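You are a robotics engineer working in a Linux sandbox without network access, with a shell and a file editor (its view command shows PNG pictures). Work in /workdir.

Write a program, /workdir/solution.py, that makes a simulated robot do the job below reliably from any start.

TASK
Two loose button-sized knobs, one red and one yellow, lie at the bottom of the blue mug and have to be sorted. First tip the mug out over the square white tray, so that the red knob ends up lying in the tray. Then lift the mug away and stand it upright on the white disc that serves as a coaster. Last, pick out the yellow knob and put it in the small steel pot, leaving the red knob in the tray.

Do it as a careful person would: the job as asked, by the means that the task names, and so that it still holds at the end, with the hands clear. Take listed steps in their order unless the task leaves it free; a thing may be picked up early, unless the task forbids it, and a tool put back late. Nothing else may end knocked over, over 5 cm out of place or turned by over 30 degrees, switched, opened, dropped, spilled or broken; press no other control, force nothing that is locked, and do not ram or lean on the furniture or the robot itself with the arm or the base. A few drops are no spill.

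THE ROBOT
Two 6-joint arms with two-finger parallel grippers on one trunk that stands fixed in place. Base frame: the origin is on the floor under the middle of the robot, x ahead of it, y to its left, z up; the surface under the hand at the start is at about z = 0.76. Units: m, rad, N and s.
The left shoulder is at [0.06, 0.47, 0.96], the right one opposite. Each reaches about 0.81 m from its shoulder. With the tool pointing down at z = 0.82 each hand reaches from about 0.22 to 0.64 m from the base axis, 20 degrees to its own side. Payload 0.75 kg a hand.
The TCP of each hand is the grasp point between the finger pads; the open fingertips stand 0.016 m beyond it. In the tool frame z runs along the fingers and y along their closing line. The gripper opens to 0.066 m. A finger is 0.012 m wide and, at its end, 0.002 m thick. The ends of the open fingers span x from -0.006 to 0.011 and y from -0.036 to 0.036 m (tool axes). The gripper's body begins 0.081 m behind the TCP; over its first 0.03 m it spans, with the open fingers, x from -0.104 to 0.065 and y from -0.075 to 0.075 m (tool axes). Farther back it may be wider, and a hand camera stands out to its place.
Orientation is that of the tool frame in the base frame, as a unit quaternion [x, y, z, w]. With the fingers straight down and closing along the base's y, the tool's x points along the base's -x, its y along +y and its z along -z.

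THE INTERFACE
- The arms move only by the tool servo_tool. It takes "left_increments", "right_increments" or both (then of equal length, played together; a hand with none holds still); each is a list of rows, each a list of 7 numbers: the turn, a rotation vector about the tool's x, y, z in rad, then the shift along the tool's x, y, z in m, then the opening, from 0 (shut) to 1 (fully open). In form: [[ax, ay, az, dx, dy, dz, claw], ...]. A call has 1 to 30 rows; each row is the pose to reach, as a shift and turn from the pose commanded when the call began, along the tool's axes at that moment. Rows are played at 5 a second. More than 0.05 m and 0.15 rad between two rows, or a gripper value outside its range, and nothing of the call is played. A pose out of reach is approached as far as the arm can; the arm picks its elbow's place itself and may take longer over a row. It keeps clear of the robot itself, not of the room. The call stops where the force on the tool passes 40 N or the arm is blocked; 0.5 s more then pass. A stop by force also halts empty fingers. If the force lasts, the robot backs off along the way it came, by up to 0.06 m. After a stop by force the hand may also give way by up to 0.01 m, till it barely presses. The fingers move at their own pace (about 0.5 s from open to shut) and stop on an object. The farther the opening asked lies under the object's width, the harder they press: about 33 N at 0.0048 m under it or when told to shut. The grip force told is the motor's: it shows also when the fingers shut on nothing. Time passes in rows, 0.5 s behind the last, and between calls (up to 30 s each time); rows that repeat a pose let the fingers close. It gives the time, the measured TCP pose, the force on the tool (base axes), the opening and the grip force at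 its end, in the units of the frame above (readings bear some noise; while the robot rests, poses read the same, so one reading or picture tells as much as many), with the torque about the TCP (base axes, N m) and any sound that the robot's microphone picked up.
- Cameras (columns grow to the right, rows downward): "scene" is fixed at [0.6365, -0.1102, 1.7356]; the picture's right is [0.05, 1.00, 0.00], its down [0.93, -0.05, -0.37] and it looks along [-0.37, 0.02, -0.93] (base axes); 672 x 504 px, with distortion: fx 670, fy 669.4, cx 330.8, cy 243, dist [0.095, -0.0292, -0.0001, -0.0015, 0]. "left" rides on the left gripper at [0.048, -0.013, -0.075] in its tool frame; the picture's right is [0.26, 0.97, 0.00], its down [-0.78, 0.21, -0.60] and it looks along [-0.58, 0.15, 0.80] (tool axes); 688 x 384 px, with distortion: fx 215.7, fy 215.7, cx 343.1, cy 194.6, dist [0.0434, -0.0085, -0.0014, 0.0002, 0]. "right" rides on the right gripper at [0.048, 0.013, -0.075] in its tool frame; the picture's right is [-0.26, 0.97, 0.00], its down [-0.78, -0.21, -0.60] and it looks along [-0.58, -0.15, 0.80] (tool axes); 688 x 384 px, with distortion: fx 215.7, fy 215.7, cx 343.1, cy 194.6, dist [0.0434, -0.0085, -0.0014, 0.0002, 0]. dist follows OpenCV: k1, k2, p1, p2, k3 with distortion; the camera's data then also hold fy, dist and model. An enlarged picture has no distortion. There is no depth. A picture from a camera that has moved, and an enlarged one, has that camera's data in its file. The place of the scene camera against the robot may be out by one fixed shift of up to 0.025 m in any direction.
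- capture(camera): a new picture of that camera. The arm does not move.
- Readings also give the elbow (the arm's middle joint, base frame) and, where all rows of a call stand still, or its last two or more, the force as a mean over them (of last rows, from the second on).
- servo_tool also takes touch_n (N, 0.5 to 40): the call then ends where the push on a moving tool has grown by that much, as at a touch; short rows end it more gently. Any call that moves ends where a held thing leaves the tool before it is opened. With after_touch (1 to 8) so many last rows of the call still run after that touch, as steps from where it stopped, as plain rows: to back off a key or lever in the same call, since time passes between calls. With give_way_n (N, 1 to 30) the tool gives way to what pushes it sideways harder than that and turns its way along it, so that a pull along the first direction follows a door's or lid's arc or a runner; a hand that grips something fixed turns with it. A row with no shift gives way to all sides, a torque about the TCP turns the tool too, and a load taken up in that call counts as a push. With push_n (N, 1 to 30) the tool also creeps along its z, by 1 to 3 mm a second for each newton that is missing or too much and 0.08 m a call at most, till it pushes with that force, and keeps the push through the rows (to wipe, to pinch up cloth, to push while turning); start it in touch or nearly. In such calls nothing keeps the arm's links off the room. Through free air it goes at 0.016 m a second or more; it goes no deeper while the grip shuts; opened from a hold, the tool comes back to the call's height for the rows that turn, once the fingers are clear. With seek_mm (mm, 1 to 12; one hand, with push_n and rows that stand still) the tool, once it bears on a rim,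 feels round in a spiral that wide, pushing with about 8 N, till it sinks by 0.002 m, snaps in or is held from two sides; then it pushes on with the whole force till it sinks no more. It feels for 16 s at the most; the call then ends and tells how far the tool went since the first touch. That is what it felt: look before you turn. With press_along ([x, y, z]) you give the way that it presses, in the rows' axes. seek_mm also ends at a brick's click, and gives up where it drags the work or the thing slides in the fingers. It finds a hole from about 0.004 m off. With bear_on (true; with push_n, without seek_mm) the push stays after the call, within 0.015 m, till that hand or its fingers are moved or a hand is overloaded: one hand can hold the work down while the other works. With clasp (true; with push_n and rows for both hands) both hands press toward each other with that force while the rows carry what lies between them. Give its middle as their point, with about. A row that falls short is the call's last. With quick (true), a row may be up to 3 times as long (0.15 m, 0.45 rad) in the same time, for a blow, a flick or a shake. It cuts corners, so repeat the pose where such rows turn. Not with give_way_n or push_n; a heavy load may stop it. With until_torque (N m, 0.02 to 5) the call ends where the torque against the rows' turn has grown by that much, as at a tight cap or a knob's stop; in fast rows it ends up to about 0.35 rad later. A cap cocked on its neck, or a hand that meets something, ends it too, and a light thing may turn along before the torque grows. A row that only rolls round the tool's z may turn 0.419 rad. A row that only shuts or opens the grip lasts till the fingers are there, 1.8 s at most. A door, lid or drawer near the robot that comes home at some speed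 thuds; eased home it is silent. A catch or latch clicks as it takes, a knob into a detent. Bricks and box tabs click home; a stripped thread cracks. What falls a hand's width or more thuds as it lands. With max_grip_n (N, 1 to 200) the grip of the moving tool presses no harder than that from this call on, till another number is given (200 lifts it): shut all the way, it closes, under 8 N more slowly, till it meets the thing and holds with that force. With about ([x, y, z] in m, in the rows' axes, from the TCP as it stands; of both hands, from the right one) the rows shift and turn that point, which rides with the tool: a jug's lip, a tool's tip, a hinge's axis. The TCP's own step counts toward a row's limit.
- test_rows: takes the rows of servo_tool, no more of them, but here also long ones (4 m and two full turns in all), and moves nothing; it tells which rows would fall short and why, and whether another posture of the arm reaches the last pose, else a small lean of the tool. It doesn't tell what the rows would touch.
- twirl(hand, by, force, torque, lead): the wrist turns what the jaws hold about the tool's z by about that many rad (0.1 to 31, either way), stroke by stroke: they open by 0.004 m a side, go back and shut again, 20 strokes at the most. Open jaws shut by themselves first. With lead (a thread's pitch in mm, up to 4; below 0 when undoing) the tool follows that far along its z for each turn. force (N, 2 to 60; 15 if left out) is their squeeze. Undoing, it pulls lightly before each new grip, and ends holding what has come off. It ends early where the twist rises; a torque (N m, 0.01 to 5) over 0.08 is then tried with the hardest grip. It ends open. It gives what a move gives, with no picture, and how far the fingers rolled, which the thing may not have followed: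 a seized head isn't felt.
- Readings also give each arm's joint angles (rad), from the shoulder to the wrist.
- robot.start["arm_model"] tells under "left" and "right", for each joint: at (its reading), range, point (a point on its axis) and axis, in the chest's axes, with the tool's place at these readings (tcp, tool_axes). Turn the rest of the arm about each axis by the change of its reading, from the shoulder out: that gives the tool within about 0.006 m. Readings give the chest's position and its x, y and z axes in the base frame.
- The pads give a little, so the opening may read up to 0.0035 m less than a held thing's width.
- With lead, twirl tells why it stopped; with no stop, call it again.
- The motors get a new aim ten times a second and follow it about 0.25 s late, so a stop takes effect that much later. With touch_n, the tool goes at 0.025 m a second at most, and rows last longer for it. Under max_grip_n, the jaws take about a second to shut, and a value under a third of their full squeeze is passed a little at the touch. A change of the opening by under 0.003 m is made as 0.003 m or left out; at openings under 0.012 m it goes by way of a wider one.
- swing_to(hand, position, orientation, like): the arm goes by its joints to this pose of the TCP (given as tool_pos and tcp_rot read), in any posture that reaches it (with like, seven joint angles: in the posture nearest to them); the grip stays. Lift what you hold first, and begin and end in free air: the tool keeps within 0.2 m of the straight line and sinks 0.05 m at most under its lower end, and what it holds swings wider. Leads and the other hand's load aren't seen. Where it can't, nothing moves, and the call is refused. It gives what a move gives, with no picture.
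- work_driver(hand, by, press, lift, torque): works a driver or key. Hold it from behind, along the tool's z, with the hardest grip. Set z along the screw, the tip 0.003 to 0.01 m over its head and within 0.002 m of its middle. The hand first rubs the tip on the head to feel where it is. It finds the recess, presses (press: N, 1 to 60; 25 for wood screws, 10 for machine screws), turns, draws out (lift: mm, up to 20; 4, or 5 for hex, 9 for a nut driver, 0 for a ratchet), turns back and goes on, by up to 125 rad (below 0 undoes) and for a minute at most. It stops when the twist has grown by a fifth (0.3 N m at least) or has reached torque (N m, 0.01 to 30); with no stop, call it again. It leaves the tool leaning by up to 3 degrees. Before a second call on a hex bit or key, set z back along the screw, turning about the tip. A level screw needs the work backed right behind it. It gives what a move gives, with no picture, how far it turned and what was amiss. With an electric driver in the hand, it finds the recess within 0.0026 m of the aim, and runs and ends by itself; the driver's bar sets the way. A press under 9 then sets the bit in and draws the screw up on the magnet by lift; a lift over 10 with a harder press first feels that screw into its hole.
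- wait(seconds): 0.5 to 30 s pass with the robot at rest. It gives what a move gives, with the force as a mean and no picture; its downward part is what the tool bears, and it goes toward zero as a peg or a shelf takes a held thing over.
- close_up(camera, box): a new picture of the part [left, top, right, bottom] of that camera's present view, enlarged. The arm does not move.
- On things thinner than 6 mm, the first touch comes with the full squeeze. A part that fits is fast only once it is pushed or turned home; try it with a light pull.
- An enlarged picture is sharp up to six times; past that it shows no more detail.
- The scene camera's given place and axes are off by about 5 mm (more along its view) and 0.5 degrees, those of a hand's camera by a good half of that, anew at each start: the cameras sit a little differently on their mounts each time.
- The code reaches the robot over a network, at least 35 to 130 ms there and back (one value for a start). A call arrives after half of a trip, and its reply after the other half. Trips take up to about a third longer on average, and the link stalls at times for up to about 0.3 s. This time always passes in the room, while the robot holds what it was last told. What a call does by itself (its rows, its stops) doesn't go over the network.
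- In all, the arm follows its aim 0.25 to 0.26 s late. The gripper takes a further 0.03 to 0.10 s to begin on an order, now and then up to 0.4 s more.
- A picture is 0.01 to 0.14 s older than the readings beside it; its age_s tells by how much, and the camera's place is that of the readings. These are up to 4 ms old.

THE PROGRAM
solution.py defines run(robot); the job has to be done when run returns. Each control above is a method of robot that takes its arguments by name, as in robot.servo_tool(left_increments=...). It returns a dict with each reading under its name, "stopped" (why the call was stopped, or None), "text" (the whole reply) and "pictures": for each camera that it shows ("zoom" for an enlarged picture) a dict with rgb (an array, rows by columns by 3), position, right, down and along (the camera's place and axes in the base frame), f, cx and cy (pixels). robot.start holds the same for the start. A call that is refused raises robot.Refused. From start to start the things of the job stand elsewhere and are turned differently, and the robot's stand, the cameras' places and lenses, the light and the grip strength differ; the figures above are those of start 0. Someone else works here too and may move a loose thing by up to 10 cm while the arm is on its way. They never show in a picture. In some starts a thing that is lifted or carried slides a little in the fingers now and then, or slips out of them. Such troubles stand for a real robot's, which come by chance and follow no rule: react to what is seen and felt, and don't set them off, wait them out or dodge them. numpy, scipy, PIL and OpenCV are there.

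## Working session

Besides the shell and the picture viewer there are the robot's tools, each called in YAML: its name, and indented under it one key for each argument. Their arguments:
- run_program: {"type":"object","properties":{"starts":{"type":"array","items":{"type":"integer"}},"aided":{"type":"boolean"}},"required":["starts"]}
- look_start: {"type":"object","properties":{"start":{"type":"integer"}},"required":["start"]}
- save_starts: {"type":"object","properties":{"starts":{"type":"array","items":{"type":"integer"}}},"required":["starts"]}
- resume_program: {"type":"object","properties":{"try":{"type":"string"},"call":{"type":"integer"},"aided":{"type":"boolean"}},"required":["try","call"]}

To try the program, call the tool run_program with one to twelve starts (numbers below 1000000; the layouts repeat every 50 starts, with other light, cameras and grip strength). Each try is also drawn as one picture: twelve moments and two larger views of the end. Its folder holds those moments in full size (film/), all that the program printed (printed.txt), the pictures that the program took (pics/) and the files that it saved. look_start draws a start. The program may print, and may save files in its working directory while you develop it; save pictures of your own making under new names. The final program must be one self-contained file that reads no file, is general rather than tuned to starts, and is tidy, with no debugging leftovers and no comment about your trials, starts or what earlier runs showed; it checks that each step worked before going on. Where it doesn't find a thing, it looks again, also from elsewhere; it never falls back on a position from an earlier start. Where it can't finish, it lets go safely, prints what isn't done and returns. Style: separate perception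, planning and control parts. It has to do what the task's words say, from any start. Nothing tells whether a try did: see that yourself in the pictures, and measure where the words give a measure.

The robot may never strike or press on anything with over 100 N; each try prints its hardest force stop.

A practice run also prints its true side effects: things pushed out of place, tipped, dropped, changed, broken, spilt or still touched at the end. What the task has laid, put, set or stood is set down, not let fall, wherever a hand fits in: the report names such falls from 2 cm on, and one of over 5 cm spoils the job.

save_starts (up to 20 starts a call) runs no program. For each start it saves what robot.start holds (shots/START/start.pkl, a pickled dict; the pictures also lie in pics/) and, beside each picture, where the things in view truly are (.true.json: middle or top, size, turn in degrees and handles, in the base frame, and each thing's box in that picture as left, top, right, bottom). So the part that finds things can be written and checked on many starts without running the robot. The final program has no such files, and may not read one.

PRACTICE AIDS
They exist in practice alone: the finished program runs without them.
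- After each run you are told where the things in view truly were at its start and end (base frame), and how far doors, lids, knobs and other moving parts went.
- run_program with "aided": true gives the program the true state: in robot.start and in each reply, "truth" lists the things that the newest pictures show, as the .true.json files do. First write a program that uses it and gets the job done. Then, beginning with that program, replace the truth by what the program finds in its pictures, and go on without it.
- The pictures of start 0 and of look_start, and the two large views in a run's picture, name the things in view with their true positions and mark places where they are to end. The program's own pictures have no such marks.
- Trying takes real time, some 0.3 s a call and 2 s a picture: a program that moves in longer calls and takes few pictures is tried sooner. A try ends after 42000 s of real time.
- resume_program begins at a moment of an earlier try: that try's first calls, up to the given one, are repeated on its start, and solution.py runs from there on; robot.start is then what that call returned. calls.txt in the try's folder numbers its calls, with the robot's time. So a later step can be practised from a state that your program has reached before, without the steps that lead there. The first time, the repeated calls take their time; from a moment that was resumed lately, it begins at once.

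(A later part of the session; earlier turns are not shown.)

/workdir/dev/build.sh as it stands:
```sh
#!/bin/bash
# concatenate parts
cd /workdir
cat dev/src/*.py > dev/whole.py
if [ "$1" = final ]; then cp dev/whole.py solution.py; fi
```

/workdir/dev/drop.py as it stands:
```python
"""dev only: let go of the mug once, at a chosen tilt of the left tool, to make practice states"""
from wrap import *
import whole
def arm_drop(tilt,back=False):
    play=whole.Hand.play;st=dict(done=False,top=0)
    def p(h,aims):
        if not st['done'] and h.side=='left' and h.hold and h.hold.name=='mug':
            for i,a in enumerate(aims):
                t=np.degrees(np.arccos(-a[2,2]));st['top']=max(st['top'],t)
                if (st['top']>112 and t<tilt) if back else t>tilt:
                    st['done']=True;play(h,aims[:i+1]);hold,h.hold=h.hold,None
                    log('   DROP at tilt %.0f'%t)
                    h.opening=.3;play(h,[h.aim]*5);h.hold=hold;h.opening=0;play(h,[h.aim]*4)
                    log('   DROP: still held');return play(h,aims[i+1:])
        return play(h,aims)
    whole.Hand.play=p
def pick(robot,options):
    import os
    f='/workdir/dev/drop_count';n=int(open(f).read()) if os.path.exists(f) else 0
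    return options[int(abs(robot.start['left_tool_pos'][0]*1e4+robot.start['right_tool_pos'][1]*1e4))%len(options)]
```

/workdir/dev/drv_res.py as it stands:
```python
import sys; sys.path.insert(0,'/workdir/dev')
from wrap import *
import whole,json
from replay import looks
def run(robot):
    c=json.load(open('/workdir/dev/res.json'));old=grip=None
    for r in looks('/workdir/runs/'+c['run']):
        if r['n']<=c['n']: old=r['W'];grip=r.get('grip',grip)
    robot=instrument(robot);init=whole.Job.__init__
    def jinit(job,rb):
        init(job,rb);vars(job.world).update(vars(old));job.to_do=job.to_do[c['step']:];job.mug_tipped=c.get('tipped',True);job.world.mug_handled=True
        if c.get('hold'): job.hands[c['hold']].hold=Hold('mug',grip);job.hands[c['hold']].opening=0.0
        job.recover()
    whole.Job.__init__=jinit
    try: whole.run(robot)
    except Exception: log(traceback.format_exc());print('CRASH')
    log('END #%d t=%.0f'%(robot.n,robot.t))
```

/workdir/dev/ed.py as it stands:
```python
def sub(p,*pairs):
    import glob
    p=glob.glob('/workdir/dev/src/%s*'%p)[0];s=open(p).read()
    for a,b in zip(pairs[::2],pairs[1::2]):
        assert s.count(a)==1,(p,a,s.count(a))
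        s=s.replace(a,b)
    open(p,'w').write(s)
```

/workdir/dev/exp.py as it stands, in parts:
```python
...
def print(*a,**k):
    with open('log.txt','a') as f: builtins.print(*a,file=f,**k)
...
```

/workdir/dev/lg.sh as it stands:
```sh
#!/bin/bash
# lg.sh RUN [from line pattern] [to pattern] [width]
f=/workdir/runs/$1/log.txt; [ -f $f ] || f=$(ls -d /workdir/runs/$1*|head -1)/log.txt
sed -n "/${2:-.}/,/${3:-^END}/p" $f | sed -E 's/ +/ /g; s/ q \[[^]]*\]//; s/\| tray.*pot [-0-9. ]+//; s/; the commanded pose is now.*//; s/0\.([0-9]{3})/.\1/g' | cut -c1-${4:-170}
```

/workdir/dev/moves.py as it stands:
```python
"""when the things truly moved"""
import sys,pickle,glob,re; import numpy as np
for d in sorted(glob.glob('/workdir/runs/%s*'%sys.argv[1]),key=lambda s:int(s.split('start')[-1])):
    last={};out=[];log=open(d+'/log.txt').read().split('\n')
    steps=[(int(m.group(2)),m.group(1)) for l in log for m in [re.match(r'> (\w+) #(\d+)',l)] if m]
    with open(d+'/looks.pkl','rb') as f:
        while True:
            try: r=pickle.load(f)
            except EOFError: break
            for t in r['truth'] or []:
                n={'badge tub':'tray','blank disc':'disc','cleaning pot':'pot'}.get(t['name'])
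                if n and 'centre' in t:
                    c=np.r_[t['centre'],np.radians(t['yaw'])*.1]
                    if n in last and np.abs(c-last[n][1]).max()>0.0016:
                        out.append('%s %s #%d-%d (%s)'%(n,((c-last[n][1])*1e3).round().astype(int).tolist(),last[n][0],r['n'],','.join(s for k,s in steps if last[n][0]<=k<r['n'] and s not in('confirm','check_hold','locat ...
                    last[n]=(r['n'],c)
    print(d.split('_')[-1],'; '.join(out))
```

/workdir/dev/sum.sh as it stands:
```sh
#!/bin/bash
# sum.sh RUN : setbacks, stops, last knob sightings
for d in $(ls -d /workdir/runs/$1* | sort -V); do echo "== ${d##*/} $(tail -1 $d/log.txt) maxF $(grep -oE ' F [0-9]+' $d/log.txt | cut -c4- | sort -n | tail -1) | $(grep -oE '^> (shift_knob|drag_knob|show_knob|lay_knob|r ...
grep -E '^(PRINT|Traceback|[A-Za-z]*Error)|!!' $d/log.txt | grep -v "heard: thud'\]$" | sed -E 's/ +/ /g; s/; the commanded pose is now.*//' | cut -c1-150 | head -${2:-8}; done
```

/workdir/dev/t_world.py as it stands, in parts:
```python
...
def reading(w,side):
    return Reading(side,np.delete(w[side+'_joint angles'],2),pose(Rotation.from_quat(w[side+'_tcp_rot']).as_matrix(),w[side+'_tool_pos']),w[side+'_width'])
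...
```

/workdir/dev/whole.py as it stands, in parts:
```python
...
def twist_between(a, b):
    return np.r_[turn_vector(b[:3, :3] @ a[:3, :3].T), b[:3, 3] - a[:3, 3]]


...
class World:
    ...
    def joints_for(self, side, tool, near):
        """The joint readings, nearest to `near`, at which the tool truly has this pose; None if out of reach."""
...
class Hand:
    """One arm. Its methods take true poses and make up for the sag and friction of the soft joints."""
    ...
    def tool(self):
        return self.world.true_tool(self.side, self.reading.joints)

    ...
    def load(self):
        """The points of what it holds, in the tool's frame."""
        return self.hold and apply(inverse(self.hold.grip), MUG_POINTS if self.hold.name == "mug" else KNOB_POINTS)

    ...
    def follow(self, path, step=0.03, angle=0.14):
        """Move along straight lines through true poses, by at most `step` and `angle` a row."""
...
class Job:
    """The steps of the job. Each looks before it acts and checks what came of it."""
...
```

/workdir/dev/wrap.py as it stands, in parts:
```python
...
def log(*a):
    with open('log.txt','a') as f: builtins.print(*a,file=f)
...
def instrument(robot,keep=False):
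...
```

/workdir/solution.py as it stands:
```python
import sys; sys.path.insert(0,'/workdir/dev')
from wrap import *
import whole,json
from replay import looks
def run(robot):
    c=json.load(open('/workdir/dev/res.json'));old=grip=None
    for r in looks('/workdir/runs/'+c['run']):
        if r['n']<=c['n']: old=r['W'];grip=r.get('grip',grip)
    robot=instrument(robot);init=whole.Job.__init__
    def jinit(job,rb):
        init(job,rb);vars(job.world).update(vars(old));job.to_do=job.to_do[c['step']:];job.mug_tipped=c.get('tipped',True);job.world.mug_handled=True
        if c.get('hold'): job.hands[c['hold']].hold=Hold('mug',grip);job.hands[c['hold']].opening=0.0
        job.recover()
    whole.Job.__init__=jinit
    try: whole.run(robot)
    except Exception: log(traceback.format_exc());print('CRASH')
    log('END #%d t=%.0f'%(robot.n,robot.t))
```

resume_program:
  try: "023_start52"
  call: 52
  aided: true

```text
start 52: the program ran to its end; ended at 369 s after 173 calls; force stops 0; side effects: none; picture: runs/026_start52/film.png
truly, at the start (base frame, m): mug middle [0.338, -0.292, 0.807], turned 69.0 degrees; badge tub middle [0.37, -0.09, 0.775], turned -90.0 degrees; spare knob middle [0.328, -0.319, 0.775], turned 69.0 degrees; badge tub top [0.37, -0.09, 0.763], turned -90.0 degrees; blank disc middle [0.43, 0.12, 0.761], turned -90.0 degrees; spare knob middle [0.336, -0.299, 0.775], turned 69.0 degrees; cleaning pot middle [0.331, 0.274, 0.803], turned 168.0 degrees; mixer sixth channel fader middle [0.554, -0.335, 0.829], slid to 0.0 (shut 0.0, open 0.066); mixer main fader middle [0.62, -0.418, 0.829], slid to 0.066 (shut 0.0, open 0.066); drum machine first step key middle [0.529, -0.546, 0.808], slid to -0.0 (shut 0.0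, open 0.003); cassette recorder stop key middle [0.53, 0.043, 0.819], slid to -0.0 (shut 0.0, open 0.003); mixer fourth channel fader middle [0.554, -0.227, 0.829], slid to 0.0 (shut 0.0, open 0.066); cassette recorder forward key middle [0.53, 0.074, 0.819], slid to -0.0 (shut 0.0, open 0.003); cassette recorder rewind key middle [0.53, 0.105, 0.819], slid to -0.0 (shut 0.0, open 0.003); cassette recorder play key middle [0.53, 0.136, 0.819], slid to -0.0 (shut 0.0, open 0.003); drum machine second step key middle [0.529, -0.582, 0.808], slid to -0.0 (shut 0.0, open 0.003)
truly, at the end (base frame, m): mug middle [0.421, 0.103, 0.809], turned -127.0 degrees; badge tub middle [0.365, -0.111, 0.775], turned -92.0 degrees; spare knob middle [0.451, -0.075, 0.773], turned 59.0 degrees; badge tub top [0.365, -0.111, 0.763], turned -92.0 degrees; blank disc middle [0.432, 0.118, 0.761], turned -90.0 degrees; spare knob middle [0.306, 0.286, 0.773], turned -117.0 degrees; cleaning pot middle [0.331, 0.274, 0.803], turned 168.0 degrees
truly, parts that move: mixer sixth channel fader slides from 0 (shut) to 66 (open) mm: 0 at the start, 0 to 0 on the way, 0 at the end; mixer main fader slides from 0 (shut) to 66 (open) mm: 66 at the start, 66 to 66 on the way, 66 at the end; drum machine first step key slides from 0 (shut) to 3 (open) mm: -0 at the start, -0 to -0 on the way, -0 at the end; cassette recorder stop key slides from 0 (shut) to 3 (open) mm: -0 at the start, -0 to -0 on the way, -0 at the end; mixer fourth channel fader slides from 0 (shut) to 66 (open) mm: 0 at the start, 0 to 0 on the way, 0 at the end; cassette recorder forward key slides from 0 (shut) to 3 (open) mm: -0 at the start, -0 to -0 on the way, -0 at the end; cassette recorder rewind key slides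 from 0 (shut) to 3 (open) mm: -0 at the start, -0 to -0 on the way, -0 at the end; cassette recorder play key slides from 0 (shut) to 3 (open) mm: -0 at the start, -0 to -0 on the way, -0 at the end
```

```bash
cd /workdir; dev/sum.sh 026; S='s/ \| knob.*//; s/mug [-0-9. ]+° \|/|/'; dev/lg.sh 026_start52 'swivel_mug' '> take_mug' 200 | sed -E "$S" | grep -v '^> [cl]\|grip \.0[1-9]'| head -60; python3 dev/moves.py 026_start52 | head
```

```text
== 026_start52 END #173 t=369 maxF 31 | raise_mug swivel_mug raise_mug shift_knob lay_knob 
> swivel_mug #6 t=105.6
 l follow #7 at [0.23 0.32 1.17] err [-4. 3.5 1.1] 1.6° w 66.1 F 10
 r follow #8 at [ .396 -0.08 .888] err [3.1 3.2 7.6] 0.6° w 65.8 F 17
 r settle x1 #9 at [ .396 -0.08 .888] err [-0.8 0.7 -0.5] 0.3° w 65.8 F 8
 look #10 right ['mug'] -> mug,tray,turn | mug .396 -.093 .795 t89 y-82
 r follow #12 at [ .372 -.092 .826] err [ 1.9 2.6 10.4] 1.8° w 66.1 F 20
 r follow #13 at [ .372 -.092 .888] err [-1.6 -1. -0.1] 0.3° w 65.8 F 9
 r follow #14 at [ .375 -.121 1.057] err [ 0. 1.2 -0.2] 0.4° w 65.8 F 7
 look #15 right ['mug'] -> mug,tray,turn | mug .390 -.089 .795 t89 y-21
> raise_mug #15 t=129.8
 r follow #16 at [ 0.23 -0.32 1.17] err [ 0.3 0. -0.5] 0.3° w 65.8 F 15
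 l follow #18 at [0.41 .007 .866] err [ 1.1 -4.2 14.1] 1.9° w 40.0 F 18
 l settle x1 #19 at [0.41 .007 .866] err [-0.5 -2.1 1.4] 0.4° w 40.0 F 14
 look #20 left [] -> mug,turn | mug .390 -.089 .795 t89 y-21
 l follow #21 at [ .402 -.014 .854] err [ 1.5 -2.7 6.7] 0.8° w 40.0 F 20
 l settle x1 #22 at [ .402 -.014 .854] err [-1. -0.8 0.1] 0.6° w 40.0 F 6
 look #23 left [] -> mug,turn | mug .390 -.089 .795 t89 y-21
 l follow #24 at [ .402 -.013 .854] err [ 0. -2.2 1. ] 0.1° w 40.0 F 20
 l follow #25 at [ .385 -.059 .844] err [4.4 1.3 2.5] 0.6° w 40.0 F 23
 l settle x1 #26 at [ .385 -.059 .844] err [ 2. 1. -1.1] 0.2° w 40.0 F 6
 l follow #27 at [ .385 -.059 .844] err [-0.6 0.5 -2.4] 0.1° w 40.0 F 22
 l follow #29 at [ .379 -.072 .855] err [ 1.4 1.3 -3.4] 0.3° w 14.2 F 10
 grip .008 -> .0087
 grip .000 -> .0035
 l follow #32 at [ .379 -.072 .885] err [-0.3 -0.7 -2.2] 0.7° w 3.5 F 28
> set_mug_aside #32 t=159.2 left
 look #33 scene ['tray'] -> tray | mug .387 -.109 .829 t80 y-15
 look #34 scene [] -> tray | mug .387 -.109 .829 t80 y-15
 knobs #35 scene ->
 look #36 right [] -> pot,tray | mug .387 -.109 .829 t80 y-15
 knobs #37 right ->
> stand_mug #37 t=159.2 left
 held #38 depth 7.5 turn [ 0.4 -1. -4.6] | mug .387 -.109 .829 t80 y-15
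 l follow #40 at [.328 0.09 .877] err [1.3 0.5 0.9] 0.5° w 3.5 F 18
 look #41 scene ['tray'] -> disc,pot,tray | mug .282 .108 .835 t1 y121
 held #42 depth 3.9 turn [0.4 1.3 0.2] | mug .282 .108 .835 t1 y121
 l follow #43 at [0.33 0.09 .876] err [ 1. 0.6 -1.3] 0.6° w 3.5 F 19
 l follow #44 at [0.33 0.09 .861] err [-0.1 0.8 -0.3] 0.5° w 3.5 F 4
 l follow #45 at [.329 0.09 .843] err [ 2.5 -0.3 7.3] 1.1° w 3.5 F 16
 l follow #48 at [.333 0.09 .916] err [-0.3 0.8 -2.4] 0.5° w 33.6 F 9
 l follow #49 at [.304 0.07 1.018] err [ 1.7 2.5 -0.3] 0.4° w 65.5 F 23
 look #50 left ['mug'] -> disc,mug,tray,turn | mug .283 .108 .807 t0 y119
> take_mug #50 t=181.7 left
start52 tray [-6, -21, 0, -3] #23-33 (lift_mug,set_mug_aside); disc [2, -2, 0, 0] #80-88 (leave_mug)
```

```bash
cd /workdir; python3 - <<'EOF'
s=open('dev/drv_res.py').read()
s=s.replace("c=json.load(open('/workdir/dev/res.json'));","c=min(json.load(open('/workdir/dev/res.json')),key=lambda c:abs(float(open('/workdir/runs/%s/calls.txt'%c['run']).read().split('\\n%d '%c['n'])[1].split()[0])-robot.start['time']));")
open('dev/drv_res.py','w').write(s)
EOF
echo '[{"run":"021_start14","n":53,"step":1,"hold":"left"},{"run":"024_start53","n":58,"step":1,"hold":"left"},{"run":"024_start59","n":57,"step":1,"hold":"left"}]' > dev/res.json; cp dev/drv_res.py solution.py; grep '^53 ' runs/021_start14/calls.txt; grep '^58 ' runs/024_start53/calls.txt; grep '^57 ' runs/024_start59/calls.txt
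```

```text
53 83.4 s servo_tool
58 85.8 s servo_tool
57 88.0 s servo_tool
```

resume_program:
  try: "021_start14"
  call: 53
  aided: true

```text
start 14: the program ran to its end; ended at 285 s after 126 calls; force stops 0; side effects: none; picture: runs/027_start14/film.png
truly, at the start (base frame, m): mug middle [0.4, -0.201, 0.807], turned 40.0 degrees; badge tub middle [0.37, 0.01, 0.775], turned -90.0 degrees; spare knob middle [0.378, -0.219, 0.775], turned 40.0 degrees; badge tub top [0.37, 0.01, 0.763], turned -90.0 degrees; blank disc middle [0.43, 0.22, 0.761], turned -90.0 degrees; spare knob middle [0.394, -0.205, 0.775], turned 40.0 degrees; cleaning pot middle [0.31, 0.201, 0.803], turned -98.0 degrees; cassette recorder stop key middle [0.53, 0.143, 0.819], slid to -0.0 (shut 0.0, open 0.003); cassette recorder forward key middle [0.53, 0.174, 0.819], slid to -0.0 (shut 0.0, open 0.003); cassette recorder rewind key middle [0.53, 0.205, 0.819], slid to -0.0 (shut 0.0, open 0.003); cassette recorder play key middle [0.53, 0.236, 0.819], slid to -0.0 (shut 0.0, open 0.003); cassette recorder record key middle [0.53, 0.267, 0.819], slid to -0.0 (shut 0.0, open 0.003); cassette recorder level knob middle [0.583, 0.149, 0.825], turned to 135.0 degrees (shut 0.0, open 270.0); mixer second channel fader middle [0.554, -0.019, 0.829], slid to 0.0 (shut 0.0, open 0.066); mixer first channel fader middle [0.587, 0.035, 0.829], slid to 0.033 (shut 0.0, open 0.066); mixer fifth channel fader middle [0.554, -0.181, 0.829], slid to 0.0 (shut 0.0, open 0.066)
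truly, at the end (base frame, m): mug middle [0.418, 0.234, 0.809], turned 116.0 degrees; badge tub middle [0.367, 0.005, 0.775], turned -90.0 degrees; spare knob middle [0.358, -0.041, 0.773], turned 160.0 degrees; badge tub top [0.367, 0.005, 0.763], turned -90.0 degrees; blank disc middle [0.434, 0.219, 0.761], turned -90.0 degrees; spare knob middle [0.292, 0.187, 0.773], turned -126.0 degrees; cleaning pot middle [0.31, 0.201, 0.803], turned -98.0 degrees
truly, parts that move: cassette recorder stop key slides from 0 (shut) to 3 (open) mm: -0 at the start, -0 to -0 on the way, -0 at the end; cassette recorder forward key slides from 0 (shut) to 3 (open) mm: -0 at the start, -0 to -0 on the way, -0 at the end; cassette recorder rewind key slides from 0 (shut) to 3 (open) mm: -0 at the start, -0 to -0 on the way, -0 at the end; cassette recorder play key slides from 0 (shut) to 3 (open) mm: -0 at the start, -0 to -0 on the way, -0 at the end; cassette recorder record key slides from 0 (shut) to 3 (open) mm: -0 at the start, -0 to -0 on the way, -0 at the end; cassette recorder level knob turns from 0 (shut) to 270 (open) degrees: 135 at the start, 135 to 135 on the way, 135 at the end; mixer second channel fader slides from 0 (shut) to 66 (open) mm: 0 at the start, 0 to 0 on the way, 0 at the end; mixer first channel fader slides from 0 (shut) to 66 (open) mm: 33 at the start, 33 to 33 on the way, 33 at the end
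```

resume_program:
  try: "024_start53"
  call: 58
  aided: true

```text
start 53: the program ran to its end; ended at 461 s after 214 calls; force stops 0; side effects: none; picture: runs/028_start53/film.png
truly, at the start (base frame, m): mug middle [0.444, -0.315, 0.807], turned 145.0 degrees; badge tub middle [0.355, -0.048, 0.775], turned 87.0 degrees; spare knob middle [0.468, -0.331, 0.775], turned 145.0 degrees; badge tub top [0.355, -0.048, 0.763], turned 87.0 degrees; blank disc middle [0.43, 0.241, 0.761], turned -89.0 degrees; spare knob middle [0.45, -0.319, 0.775], turned 145.0 degrees; cleaning pot middle [0.273, 0.147, 0.803], turned -177.0 degrees; cassette recorder stop key middle [0.53, 0.093, 0.819], slid to -0.0 (shut 0.0, open 0.003); cassette recorder forward key middle [0.53, 0.124, 0.819], slid to -0.0 (shut 0.0, open 0.003); cassette recorder rewind key middle [0.53, 0.155, 0.819], slid to -0.0 (shut 0.0, open 0.003); cassette recorder play key middle [0.53, 0.186, 0.819], slid to -0.0 (shut 0.0, open 0.003); mixer sixth channel fader middle [0.554, -0.285, 0.829], slid to 0.0 (shut 0.0, open 0.066); cassette recorder record key middle [0.53, 0.217, 0.819], slid to -0.0 (shut 0.0, open 0.003); mixer fifth channel fader middle [0.554, -0.231, 0.829], slid to 0.0 (shut 0.0, open 0.066); cassette recorder level knob middle [0.583, 0.099, 0.825], turned to 135.0 degrees (shut 0.0, open 270.0); mixer second channel fader middle [0.554, -0.069, 0.829], slid to 0.0 (shut 0.0, open 0.066)
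truly, at the end (base frame, m): mug middle [0.313, -0.02, 0.811], turned -133.0 degrees; badge tub middle [0.358, -0.051, 0.775], turned 87.0 degrees; spare knob middle [0.336, 0.014, 0.779], turned -175.0 degrees; badge tub top [0.358, -0.051, 0.763], turned 87.0 degrees; blank disc middle [0.43, 0.241, 0.761], turned -89.0 degrees; spare knob middle [0.316, 0.015, 0.779], turned -125.0 degrees; cleaning pot middle [0.273, 0.147, 0.803], turned -177.0 degrees
truly, parts that move: cassette recorder stop key slides from 0 (shut) to 3 (open) mm: -0 at the start, -0 to -0 on the way, -0 at the end; cassette recorder forward key slides from 0 (shut) to 3 (open) mm: -0 at the start, -0 to -0 on the way, -0 at the end; cassette recorder rewind key slides from 0 (shut) to 3 (open) mm: -0 at the start, -0 to -0 on the way, -0 at the end; cassette recorder play key slides from 0 (shut) to 3 (open) mm: -0 at the start, -0 to -0 on the way, -0 at the end; mixer sixth channel fader slides from 0 (shut) to 66 (open) mm: 0 at the start, 0 to 0 on the way, 0 at the end; cassette recorder record key slides from 0 (shut) to 3 (open) mm: -0 at the start, -0 to -0 on the way, -0 at the end; mixer fifth channel fader slides from 0 (shut) to 66 (open) mm: 0 at the start, 0 to 0 on the way, 0 at the end; cassette recorder level knob turns from 0 (shut) to 270 (open) degrees: 135 at the start, 135 to 135 on the way, 135 at the end
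```

resume_program:
  try: "024_start59"
  call: 57
  aided: true

```text
start 59: the program ran to its end; ended at 689 s after 414 calls; force stops 0; side effects: none; picture: runs/029_start59/film.png
truly, at the start (base frame, m): mug middle [0.462, -0.264, 0.807], turned -103.0 degrees; badge tub middle [0.359, -0.031, 0.775], turned -2.0 degrees; spare knob middle [0.468, -0.236, 0.775], turned -103.0 degrees; badge tub top [0.359, -0.031, 0.763], turned -2.0 degrees; blank disc middle [0.43, 0.22, 0.761], turned -90.0 degrees; spare knob middle [0.464, -0.258, 0.775], turned -103.0 degrees; cleaning pot middle [0.306, 0.251, 0.803], turned -156.0 degrees; mixer fourth channel fader middle [0.554, -0.127, 0.829], slid to 0.0 (shut 0.0, open 0.066); mixer fifth channel fader middle [0.554, -0.181, 0.829], slid to 0.0 (shut 0.0, open 0.066); mixer third channel fader middle [0.554, -0.073, 0.829], slid to 0.0 (shut 0.0, open 0.066); mixer sixth channel fader middle [0.554, -0.235, 0.829], slid to 0.0 (shut 0.0, open 0.066); mixer second channel fader middle [0.554, -0.019, 0.829], slid to 0.0 (shut 0.0, open 0.066); mixer first channel fader middle [0.587, 0.035, 0.829], slid to 0.033 (shut 0.0, open 0.066); cassette recorder stop key middle [0.53, 0.143, 0.819], slid to -0.0 (shut 0.0, open 0.003); cassette recorder forward key middle [0.53, 0.174, 0.819], slid to -0.0 (shut 0.0, open 0.003); mixer fourth channel mute switch middle [0.657, -0.127, 0.827], turned to -7.0 degrees (shut -7.0, open 7.0)
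truly, at the end (base frame, m): mug middle [0.432, 0.23, 0.809], turned 87.0 degrees; badge tub middle [0.357, -0.03, 0.775], turned -2.0 degrees; spare knob middle [0.313, 0.078, 0.773], turned -78.0 degrees; badge tub top [0.357, -0.03, 0.763], turned -2.0 degrees; blank disc middle [0.43, 0.22, 0.761], turned -90.0 degrees; spare knob middle [0.307, 0.25, 0.772], turned -129.0 degrees; cleaning pot middle [0.306, 0.251, 0.803], turned -156.0 degrees
truly, parts that move: mixer fourth channel fader slides from 0 (shut) to 66 (open) mm: 0 at the start, 0 to 0 on the way, 0 at the end; mixer fifth channel fader slides from 0 (shut) to 66 (open) mm: 0 at the start, 0 to 0 on the way, 0 at the end; mixer third channel fader slides from 0 (shut) to 66 (open) mm: 0 at the start, 0 to 0 on the way, 0 at the end; mixer sixth channel fader slides from 0 (shut) to 66 (open) mm: 0 at the start, 0 to 0 on the way, 0 at the end; mixer second channel fader slides from 0 (shut) to 66 (open) mm: 0 at the start, 0 to 0 on the way, 0 at the end; mixer first channel fader slides from 0 (shut) to 66 (open) mm: 33 at the start, 33 to 33 on the way, 33 at the end; cassette recorder stop key slides from 0 (shut) to 3 (open) mm: -0 at the start, -0 to -0 on the way, -0 at the end; cassette recorder forward key slides from 0 (shut) to 3 (open) mm: -0 at the start, -0 to -0 on the way, -0 at the end
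```

```bash
cd /workdir; dev/sum.sh 027; dev/sum.sh 028 16; dev/sum.sh 029 16
```

```text
== 027_start14 END #126 t=285 maxF 33 | raise_mug 
== 028_start53 END #214 t=461 maxF 29 | raise_mug 
PRINT #43 t=157 Trying again: the left arm can't get there.
PRINT #54 t=177 Trying again: the left arm can't get there.
PRINT #72 t=204 Trying again: the left arm can't get there.
PRINT #84 t=225 Trying again: the left arm can't get there.
PRINT #95 t=245 Trying again: the left arm can't get there.
PRINT #106 t=265 Trying again: the left arm can't get there.
PRINT #124 t=292 Trying again: the left arm can't get there.
PRINT #136 t=314 Trying again: the left arm can't get there.
PRINT #147 t=334 Trying again: the left arm can't get there.
PRINT #158 t=354 Trying again: the left arm can't get there.
PRINT #169 t=375 Trying again: the left arm can't get there.
PRINT #180 t=395 Trying again: the left arm can't get there.
PRINT #191 t=415 Trying again: the left arm can't get there.
PRINT #202 t=436 Trying again: the left arm can't get there.
PRINT #213 t=456 Stopping: the left arm can't get there. Not done: tip the mug out over the tray; stand the mug on the disc; put the yellow knob in th
== 029_start59 END #414 t=688 maxF 31 | raise_mug 
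PRINT #50 t=172 Trying again: the left arm can't get there.
PRINT #127 t=296 Trying again: the left arm can't get there.
PRINT #142 t=318 Trying again: the left arm can't get there.
PRINT #157 t=341 Trying again: the left arm can't get there.
PRINT #172 t=363 Trying again: the left arm can't get there.
PRINT #187 t=385 Trying again: the left arm can't get there.
PRINT #214 t=419 Trying again: the left arm can't get there.
PRINT #229 t=442 Trying again: the left arm can't get there.
PRINT #244 t=464 Trying again: the left arm can't get there.
PRINT #259 t=487 Trying again: the left arm can't get there.
PRINT #274 t=509 Trying again: the left arm can't get there.
PRINT #305 t=547 Trying again: the left arm can't get there.
PRINT #333 t=583 Trying again: the left arm can't get there.
PRINT #348 t=605 Trying again: the left arm can't get there.
```

```bash
cd /workdir; S='s/ \| knob.*//; s/mug [-0-9. ]+° \|/|/'; sed -n '/PRINT #43/,/PRINT #72/p' runs/028_start53/log.txt | sed -E 's/ +/ /g; s/\| tray.*pot [-0-9. ]+//; s/0\.([0-9]{3})/.\1/g' | sed -E "$S" | grep -v '^> [clhrt]' | cut -c1-170; echo; sed -n '/PRINT #127/,/PRINT #142/p' runs/029_start59/log.txt | sed -E 's/ +/ /g; s/\| tray.*pot [-0-9. ]+//; s/0\.([0-9]{3})/.\1/g' | sed -E "$S" | cut -c1-170;  grep -B6 'PRINT #50 ' runs/029_start59/log.txt | sed -E 's/ +/ /g; s/\| tray.*pot [-0-9. ]+//; s/0\.([0-9]{3})/.\1/g' | sed -E "$S" | cut -c1-170
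```

```text
PRINT #43 t=157 Trying again: the left arm can't get there.
 l follow #44 at [0.23 0.32 1.17] err [-1.7 5.8 3.5] 1.5° q [ 0.8 -0.5 1.7 -0. 1.8 0.5] w 66.0 F 10
 l follow #45 at [.308 0.02 1.02 ] err [ 2.1 2.9 13.7] 1.5° q [1. 0.5 1. 0. 1.6 0. ] w 66.0 F 28
 look #46 left ['mug'] -> mug,tray,turn | mug .313 -.020 .811 t0 y-133
 l follow #47 at [.309 0.02 1.02 ] err [ 1.1 2.3 13.1] 1.4° q [1. 0.5 1. 0. 1.6 0. ] w 66.0 F 11
 look #48 left ['mug'] -> mug,tray,turn | mug .313 -.020 .811 t0 y-133
 l follow #49 at [.342 .024 .913] err [ 0.3 -1.1 14.2] 1.5° q [1. 0.6 1.1 0. 1.5 0.6] w 34.0 F 7
 l settle x5 #54 FAILED at [.342 .024 .913] err [ 0.2 -0.6 10.8] 1.0° q [1. 0.6 1.1 0. 1.5 0.6] w 34.0 F 5
PRINT #54 t=177 Trying again: the left arm can't get there.
 l follow #55 at [0.23 0.32 1.17] err [0.1 5. 0.3] 1.6° q [ 0.7 -0.5 1.7 -0. 1.8 0.5] w 66.0 F 9
 l follow #56 at [.309 0.02 1.02 ] err [ 2.6 1.2 11.7] 1.8° q [1. 0.5 1. 0. 1.6 0. ] w 66.0 F 28
 look #57 left ['mug'] -> mug,tray,turn | mug .313 -.020 .811 t0 y-133
 l follow #58 at [.309 0.02 1.02 ] err [ 1.2 1.1 12.2] 1.6° q [1. 0.5 1. 0. 1.6 0. ] w 66.0 F 19
 look #59 left ['mug'] -> mug,tray,turn | mug .313 -.020 .811 t0 y-133
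 l follow #60 at [.341 .024 .913] err [ 0.3 -1.1 9.5] 1.2° q [1. 0.6 1.1 0. 1.5 0.6] w 34.0 F 5
 l settle x5 #65 at [.341 .024 .913] err [0.3 0.3 6.9] 0.9° q [1. 0.6 1.1 0. 1.5 0.6] w 34.0 F 11
 look #66 left [] -> disc,mug,tray,turn | mug .313 -.020 .811 t0 y-133
 l follow #67 at [.342 .023 .888] err [ 0.7 -0.2 11.6] 1.4° q [1. 0.7 1.1 0. 1.4 0.6] w 34.0 F 7
 l settle x5 #72 FAILED at [.342 .023 .888] err [ 1.6 -1.7 12. ] 1.4° q [1. 0.7 1.1 0. 1.4 0.6] w 34.0 F 16
PRINT #72 t=204 Trying again: the left arm can't get there.

PRINT #127 t=296 Trying again: the left arm can't get there.
> recover #127 t=296.2
 l follow #128 at [.296 .008 .904] err [ 0.8 -1.9 11. ] 0.9° q [ 1.1 0.6 1.1 -0.1 1.4 0.3] w 33.9 F 9
 l follow #129 at [0.23 0.32 1.17] err [-2. 5.7 1.1] 1.5° q [ 0.8 -0.5 1.7 -0.1 1.8 0.5] w 66.1 F 9
> sort_knobs #129 t=303.6
> count_knobs #129 t=303.6
> confirm #129 t=303.6 tray
 look #130 scene ['tray'] -> disc,mug,pot,tray,turn | mug .432 .230 .809 t0 y87
 look #131 right [] -> pot,tray | mug .432 .230 .809 t0 y87
 knobs #132 right -> [.293 .008 .771] t0 y423 [0.31 .077 .772] t96 y-28
 look #133 left [] -> mug,pot,tray,turn | mug .432 .230 .809 t0 y87
 knobs #134 left -> [.293 .009 .771] t0 y389 [0.31 .078 .772] t96 y-10
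 look #135 scene [] -> disc,mug,pot,tray,turn | mug .432 .230 .809 t0 y87
 knobs #136 scene -> [.297 .007 .772] t180 y200 [.312 .078 .772] t96 y-36
> pot_knob #136 t=303.6
> take_knob #136 t=303.6 left
> hover #136 t=303.6 left
 l follow #137 at [.297 .007 .827] err [3.4 0.1 9.5] 1.0° q [ 1.1 0.7 1.2 -0.1 1.2 0.3] w 33.9 F 19
 l settle x5 #142 FAILED at [.297 .007 .827] err [ 1.5 -3.4 9.7] 1.3° q [ 1.1 0.7 1.2 -0.1 1.2 0.3] w 33.9 F 6
PRINT #142 t=318 Trying again: the left arm can't get there.
> locate #42 t=160.3 left mug
 l follow #43 at [.319 .038 1.02 ] err [-1.2 1.9 25.9] 3.1° q [ 1. 0.4 1.1 -0.1 1.5 0. ] w 65.5 F 9
 look #44 left ['mug'] -> mug,tray,turn | mug .346 .028 .811 t0 y67
> close_in #44 t=162.9 left
 l follow #45 at [ .307 -.012 .913] err [ 2.8 -3.1 26.6] 3.2° q [ 1.1 0.7 0.9 -0.1 1.5 0.2] w 33.6 F 16
 l settle x5 #50 FAILED at [ .307 -.012 .913] err [-0.6 -1.3 9.2] 1.0° q [ 1.1 0.7 0.9 -0.1 1.5 0.2] w 33.6 F 5
PRINT #50 t=172 Trying again: the left arm can't get there.
```

```bash
cd /workdir; cat runs/0[12]*/log.txt | grep '!!' | sed -E 's/^ +!! #[0-9]+ t=[0-9.]+ //; s/[0-9]+(\.[0-9]+)?/N/g; s/(left|right)/S/g' | cut -c1-260 | sort | uniq -c | sort -rn | head -12; cat > /tmp/e5.py <<'EOF'
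import sys; sys.path.insert(0,'/workdir/dev')
from ed import sub
sub('d_',
'''        for _ in range(tries):
            error = twist_between(self.tool, goal)
            if np.linalg.norm(error[3:]) < within and np.linalg.norm(error[:3]) < 0.03:
                return True
            joints = self.world.joints_for(self.side, goal, self.reading.joints)
            if joints is None:
                return False
            self.trim = (self.trim + 0.6 * (joints - self.reading.joints)).clip(-0.025, 0.025)
            if not self.follow([goal]):
                return False
        return np.linalg.norm((self.tool - goal)[:3, 3]) < within + 0.004
''','''        untried = self.trim
        for _ in range(tries):
            error = twist_between(self.tool, goal)
            if np.linalg.norm(error[3:]) < within and np.linalg.norm(error[:3]) < 0.03:
                return True
            joints = self.world.joints_for(self.side, goal, self.reading.joints)
            if joints is None:
                return False
            self.trim = (self.trim + 0.6 * (joints - self.reading.joints)).clip(-0.06, 0.06)
            if not self.follow([goal]):
                return False
        if np.linalg.norm((self.tool - goal)[:3, 3]) < within + 0.004:
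            return True
        # Something is in the way, so this was no lag.
        self.trim = untried
        return False
''')
EOF
python3 /tmp/e5.py; dev/build.sh
```

```text
      7 stopped in row N (S hand): the held thing S the tool; the commanded pose is now the measured one ['stopped in row N (S hand): the held thing S the tool; the commanded pose is now the measured one']
      7 stopped in row N (S hand): the force on the tool passed its limit at N N (the readings are from after the stop); the commanded pose is now the measured one ['stopped in row N (S hand): the force on the tool passed its limit at N N (the readings are from after 
      6 None ['heard: thud']
      1 stopped in row N (S hand): the arm was blocked; the commanded pose is now the measured one ['the S forearm leant on something, up to N N', 'stopped in row N (S hand): the arm was blocked; the commanded pose is now the measured one']
      1 None ['the S forearm leant on something, up to N N']
```

resume_program:
  try: "024_start53"
  call: 58
  aided: true

```text
start 53: the program ran to its end; ended at 285 s after 127 calls; force stops 0; side effects: none; picture: runs/030_start53/film.png
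truly, at the start (base frame, m): mug middle [0.444, -0.315, 0.807], turned 145.0 degrees; badge tub middle [0.355, -0.048, 0.775], turned 87.0 degrees; spare knob middle [0.468, -0.331, 0.775], turned 145.0 degrees; badge tub top [0.355, -0.048, 0.763], turned 87.0 degrees; blank disc middle [0.43, 0.241, 0.761], turned -89.0 degrees; spare knob middle [0.45, -0.319, 0.775], turned 145.0 degrees; cleaning pot middle [0.273, 0.147, 0.803], turned -177.0 degrees; cassette recorder stop key middle [0.53, 0.093, 0.819], slid to -0.0 (shut 0.0, open 0.003); cassette recorder forward key middle [0.53, 0.124, 0.819], slid to -0.0 (shut 0.0, open 0.003); cassette recorder rewind key middle [0.53, 0.155, 0.819], slid to -0.0 (shut 0.0, open 0.003); cassette recorder play key middle [0.53, 0.186, 0.819], slid to -0.0 (shut 0.0, open 0.003); mixer sixth channel fader middle [0.554, -0.285, 0.829], slid to 0.0 (shut 0.0, open 0.066); cassette recorder record key middle [0.53, 0.217, 0.819], slid to -0.0 (shut 0.0, open 0.003); mixer fifth channel fader middle [0.554, -0.231, 0.829], slid to 0.0 (shut 0.0, open 0.066); cassette recorder level knob middle [0.583, 0.099, 0.825], turned to 135.0 degrees (shut 0.0, open 270.0); mixer second channel fader middle [0.554, -0.069, 0.829], slid to 0.0 (shut 0.0, open 0.066)
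truly, at the end (base frame, m): mug middle [0.431, 0.252, 0.809], turned 83.0 degrees; badge tub middle [0.358, -0.05, 0.775], turned 87.0 degrees; spare knob middle [0.282, 0.0, 0.773], turned 19.0 degrees; badge tub top [0.358, -0.05, 0.763], turned 87.0 degrees; blank disc middle [0.431, 0.24, 0.761], turned -89.0 degrees; spare knob middle [0.249, 0.128, 0.773], turned 155.0 degrees; cleaning pot middle [0.273, 0.147, 0.803], turned -177.0 degrees
truly, parts that move: cassette recorder stop key slides from 0 (shut) to 3 (open) mm: -0 at the start, -0 to -0 on the way, -0 at the end; cassette recorder forward key slides from 0 (shut) to 3 (open) mm: -0 at the start, -0 to -0 on the way, -0 at the end; cassette recorder rewind key slides from 0 (shut) to 3 (open) mm: -0 at the start, -0 to -0 on the way, -0 at the end; cassette recorder play key slides from 0 (shut) to 3 (open) mm: -0 at the start, -0 to -0 on the way, -0 at the end; mixer sixth channel fader slides from 0 (shut) to 66 (open) mm: 0 at the start, 0 to 0 on the way, 0 at the end; cassette recorder record key slides from 0 (shut) to 3 (open) mm: -0 at the start, -0 to -0 on the way, -0 at the end; mixer fifth channel fader slides from 0 (shut) to 66 (open) mm: 0 at the start, 0 to 0 on the way, 0 at the end; cassette recorder level knob turns from 0 (shut) to 270 (open) degrees: 135 at the start, 135 to 135 on the way, 135 at the end
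```

```bash
cd /workdir; for r in 021_start54 022_start54; do grep -m1 '> sort_knobs' runs/$r/log.txt; grep -m2 'knobs #' runs/$r/log.txt | cut -c1-200; done; grep -l 't180.*t180' runs/0[2-3]*/log.txt; cat >> dev/drop.py <<'EOF'
def knob_drop(share):
    """let go of the knob once, on its way to the pot"""
    play=whole.Hand.play;st=dict(done=False)
    def p(h,aims):
        if not st['done'] and h.hold and h.hold.name=='knob' and len(aims)>9:
            i=int(share*len(aims));st['done']=True;play(h,aims[:i+1]);hold,h.hold=h.hold,None
            log('   DROP knob at',h.tool[:3,3]);h.opening=.5;play(h,[h.aim]*5);h.hold=hold;h.opening=0;play(h,[h.aim]*4)
            return play(h,aims[i+1:])
        return play(h,aims)
    whole.Hand.play=p
def shallow_pour(n):
    plan=whole.plan_tipping;st=dict(n=0);tip=whole.Job.tip_mug
    def p(*a):
        r=plan(*a)
        return (r[0],r[1][:n],r[1][n-1:n]*10) if r and st['n']<2 else r
    def t(job): st['n']+=1;return tip(job)
    whole.plan_tipping=p;whole.Job.tip_mug=t
EOF
cat > dev/drv_knob.py <<'EOF'
import sys; sys.path.insert(0,'/workdir/dev')
from wrap import *
import whole,drop
def run(robot):
    o=drop.pick(robot,[('knob_drop',.25),('knob_drop',.4),('knob_drop',.55),('knob_drop',.7),('shallow_pour',24)])
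    robot=instrument(robot);log('option',o);getattr(drop,o[0])(o[1])
    try: whole.run(robot)
    except Exception: log(traceback.format_exc());print('CRASH')
    log('END #%d t=%.0f'%(robot.n,robot.t))
EOF
```

```text
> sort_knobs #78 t=131.2
> sort_knobs #78 t=131.2
> count_knobs #78 t=131.2
> sort_knobs #78 t=131.7
> sort_knobs #78 t=131.7
> count_knobs #78 t=131.7
runs/020_start5/log.txt
runs/021_start12/log.txt
runs/021_start13/log.txt
runs/021_start16/log.txt
runs/021_start17/log.txt
runs/021_start19/log.txt
runs/021_start54/log.txt
runs/023_start50/log.txt
runs/024_start56/log.txt
runs/024_start59/log.txt
runs/024_start60/log.txt
runs/024_start61/log.txt
runs/025_start52/log.txt
runs/025_start60/log.txt
runs/025_start62/log.txt
```

```bash
cd /workdir; grep -m3 '^   knobs #' runs/021_start54/log.txt | cut -c1-200;  echo '[{"run":"021_start54","n":78,"step":3}]' > dev/res.json; cp dev/drv_res.py solution.py
```

```text
   knobs #82 right -> [ 0.321 -0.055  0.772] t180 y0 [0.352 0.034 0.772] t180 y0  | knob 0.312 -0.057 0.772 t180 y-123 | knob 0.344 0.033 0.772 t180 y-109
   knobs #84 left -> [0.351 0.036 0.772] t180 y0 [ 0.321 -0.055  0.772] t180 y0  | knob 0.312 -0.057 0.772 t180 y-123 | knob 0.344 0.033 0.772 t180 y-109
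   knobs #86 scene -> [ 0.243 -0.075  0.772] t96 y0  | knob 0.312 -0.057 0.772 t180 y-123 | knob 0.344 0.033 0.772 t180 y-109
```

resume_program:
  try: "021_start54"
  call: 78
  aided: true

```text
start 54: the program ran to its end; ended at 247 s after 64 calls; force stops 1, the hardest at 40 N; side effects: none; picture: runs/031_start54/film.png
truly, at the start (base frame, m): mug middle [0.367, -0.353, 0.807], turned -4.0 degrees; badge tub middle [0.351, -0.062, 0.775], turned -7.0 degrees; spare knob middle [0.338, -0.351, 0.775], turned -4.0 degrees; badge tub top [0.351, -0.062, 0.763], turned -7.0 degrees; blank disc middle [0.427, 0.21, 0.761], turned -90.0 degrees; spare knob middle [0.36, -0.353, 0.775], turned -4.0 degrees; cleaning pot middle [0.301, 0.151, 0.803], turned 86.0 degrees; cassette recorder stop key middle [0.53, 0.093, 0.819], slid to -0.0 (shut 0.0, open 0.003); cassette recorder forward key middle [0.53, 0.124, 0.819], slid to -0.0 (shut 0.0, open 0.003); cassette recorder rewind key middle [0.53, 0.155, 0.819], slid to -0.0 (shut 0.0, open 0.003); mixer second channel fader middle [0.554, -0.069, 0.829], slid to 0.0 (shut 0.0, open 0.066); cassette recorder play key middle [0.53, 0.186, 0.819], slid to -0.0 (shut 0.0, open 0.003); cassette recorder level knob middle [0.583, 0.099, 0.825], turned to 135.0 degrees (shut 0.0, open 270.0); mixer first channel fader middle [0.587, -0.015, 0.829], slid to 0.033 (shut 0.0, open 0.066); cassette recorder record key middle [0.53, 0.217, 0.819], slid to -0.0 (shut 0.0, open 0.003); mixer third channel fader middle [0.554, -0.123, 0.829], slid to 0.0 (shut 0.0, open 0.066)
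truly, at the end (base frame, m): 
truly, parts that move: cassette recorder stop key slides from 0 (shut) to 3 (open) mm: -0 at the start, -0 to -0 on the way, -0 at the end; cassette recorder forward key slides from 0 (shut) to 3 (open) mm: -0 at the start, -0 to -0 on the way, -0 at the end; cassette recorder rewind key slides from 0 (shut) to 3 (open) mm: -0 at the start, -0 to -0 on the way, -0 at the end; mixer second channel fader slides from 0 (shut) to 66 (open) mm: 0 at the start, 0 to 0 on the way, 0 at the end; cassette recorder play key slides from 0 (shut) to 3 (open) mm: -0 at the start, -0 to -0 on the way, -0 at the end; cassette recorder level knob turns from 0 (shut) to 270 (open) degrees: 135 at the start, 135 to 135 on the way, 135 at the end; mixer first channel fader slides from 0 (shut) to 66 (open) mm: 33 at the start, 33 to 33 on the way, 33 at the end; cassette recorder record key slides from 0 (shut) to 3 (open) mm: -0 at the start, -0 to -0 on the way, -0 at the end
```

```bash
cd /workdir; dev/sum.sh 031; S='s/mug [-0-9. ]+° \| mug [^|]*//'; dev/lg.sh 031_start54 '> show_knob' '> count' 190 | sed -E "$S" | head -50; ls runs/031_start54/pics | tr '\n' ' '
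```

```text
== 031_start54 END #64 t=247 maxF 25 | show_knob 
 !! #16 t=162.0 stopped in row 4 (left hand): the force on the tool passed its limit at 40 N (the readings are from after the stop)
> show_knob #36 t=201.4 left
 l follow #37 at [ .361 -.063 .935] err [-5.1 -3.9 -2.5] 1.3° w 16.8 F 22
 r follow #38 at [ .357 -.181 1.021] err [-1.1 1.3 0. ] 0.3° w 65.9 F 8
 look #39 right [] -> tray | knob .314 -.058 .772 t180 y-123 | knob .342 -.076 .928 t83 y1
 r follow #41 at [ 0.23 -0.32 1.17] err [-1. -0.2 -0.1] 0.3° w 65.9 F 10
> confirm #41 t=214.2 pot
 look #42 scene ['pot'] -> disc,mug,pot,tray | knob .314 -.058 .772 t180 y-123 | knob .343 -.076 .929 t83 y1
 l follow #43 at [.309 .152 .889] err [-0.2 -0.3 -0. ] 0.3° w 16.8 F 18
 look #44 left ['pot'] -> mug,pot,turn | knob .314 -.058 .772 t180 y-123 | knob .298 .152 .877 t179 y-64
> leave_in_pot #44 t=220.5 left
> release_knob #44 t=220.5 left
 l follow #45 at [.309 0.15 .884] err [0. 0.4 0.1] 0.1° w 16.8 F 15
 l follow #46 at [.309 0.15 .809] err [-0.5 0.1 2.3] 0.2° w 16.8 F 8
 l settle x1 #47 at [.309 0.15 .809] err [-0.9 0.5 0. ] 0.2° w 16.8 F 7
 grip .023 -> .0226
 grip .000 -> .0000
 l follow #50 at [.309 0.15 .884] err [-1.6 0.4 -4.7] 0.2° w 0.0 F 10
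> count_knobs #50 t=230.0
096_scene.json 096_scene.png 099_scene.json 099_scene.png 100_right.json 100_right.png 101_zoom.json 101_zoom.png 102_left.json 102_left.png 103_zoom.json 103_zoom.png 104_scene.json 104_scene.png 105_zoom.json 105_zoom.png 107_right.json 107_right.png 108_zoom.json 108_zoom.png 112_left.json 112_left.png 113_zoom.json 113_zoom.png 118_right.json 118_right.png 119_zoom.json 119_zoom.png 123_left.json 123_left.png 124_zoom.json 124_zoom.png 128_left.json 128_left.png 129_zoom.json 129_zoom.png 138_scene.json 138_scene.png 141_right.json 141_right.png 142_zoom.json 142_zoom.png 145_scene.json 145_scene.png 147_left.json 147_left.png 156_scene.json 156_scene.png 157_right.json 157_right.png 158_zoom.json 158_zoom.png 159_left.json 159_left.png 160_zoom.json 160_zoom.png 161_scene.json 161_scene.png 162_zoom.json 162_zoom.png 164_left.json 164_left.png 166_left.json 166_left.png 167_zoom.json 167_zoom.png 
```

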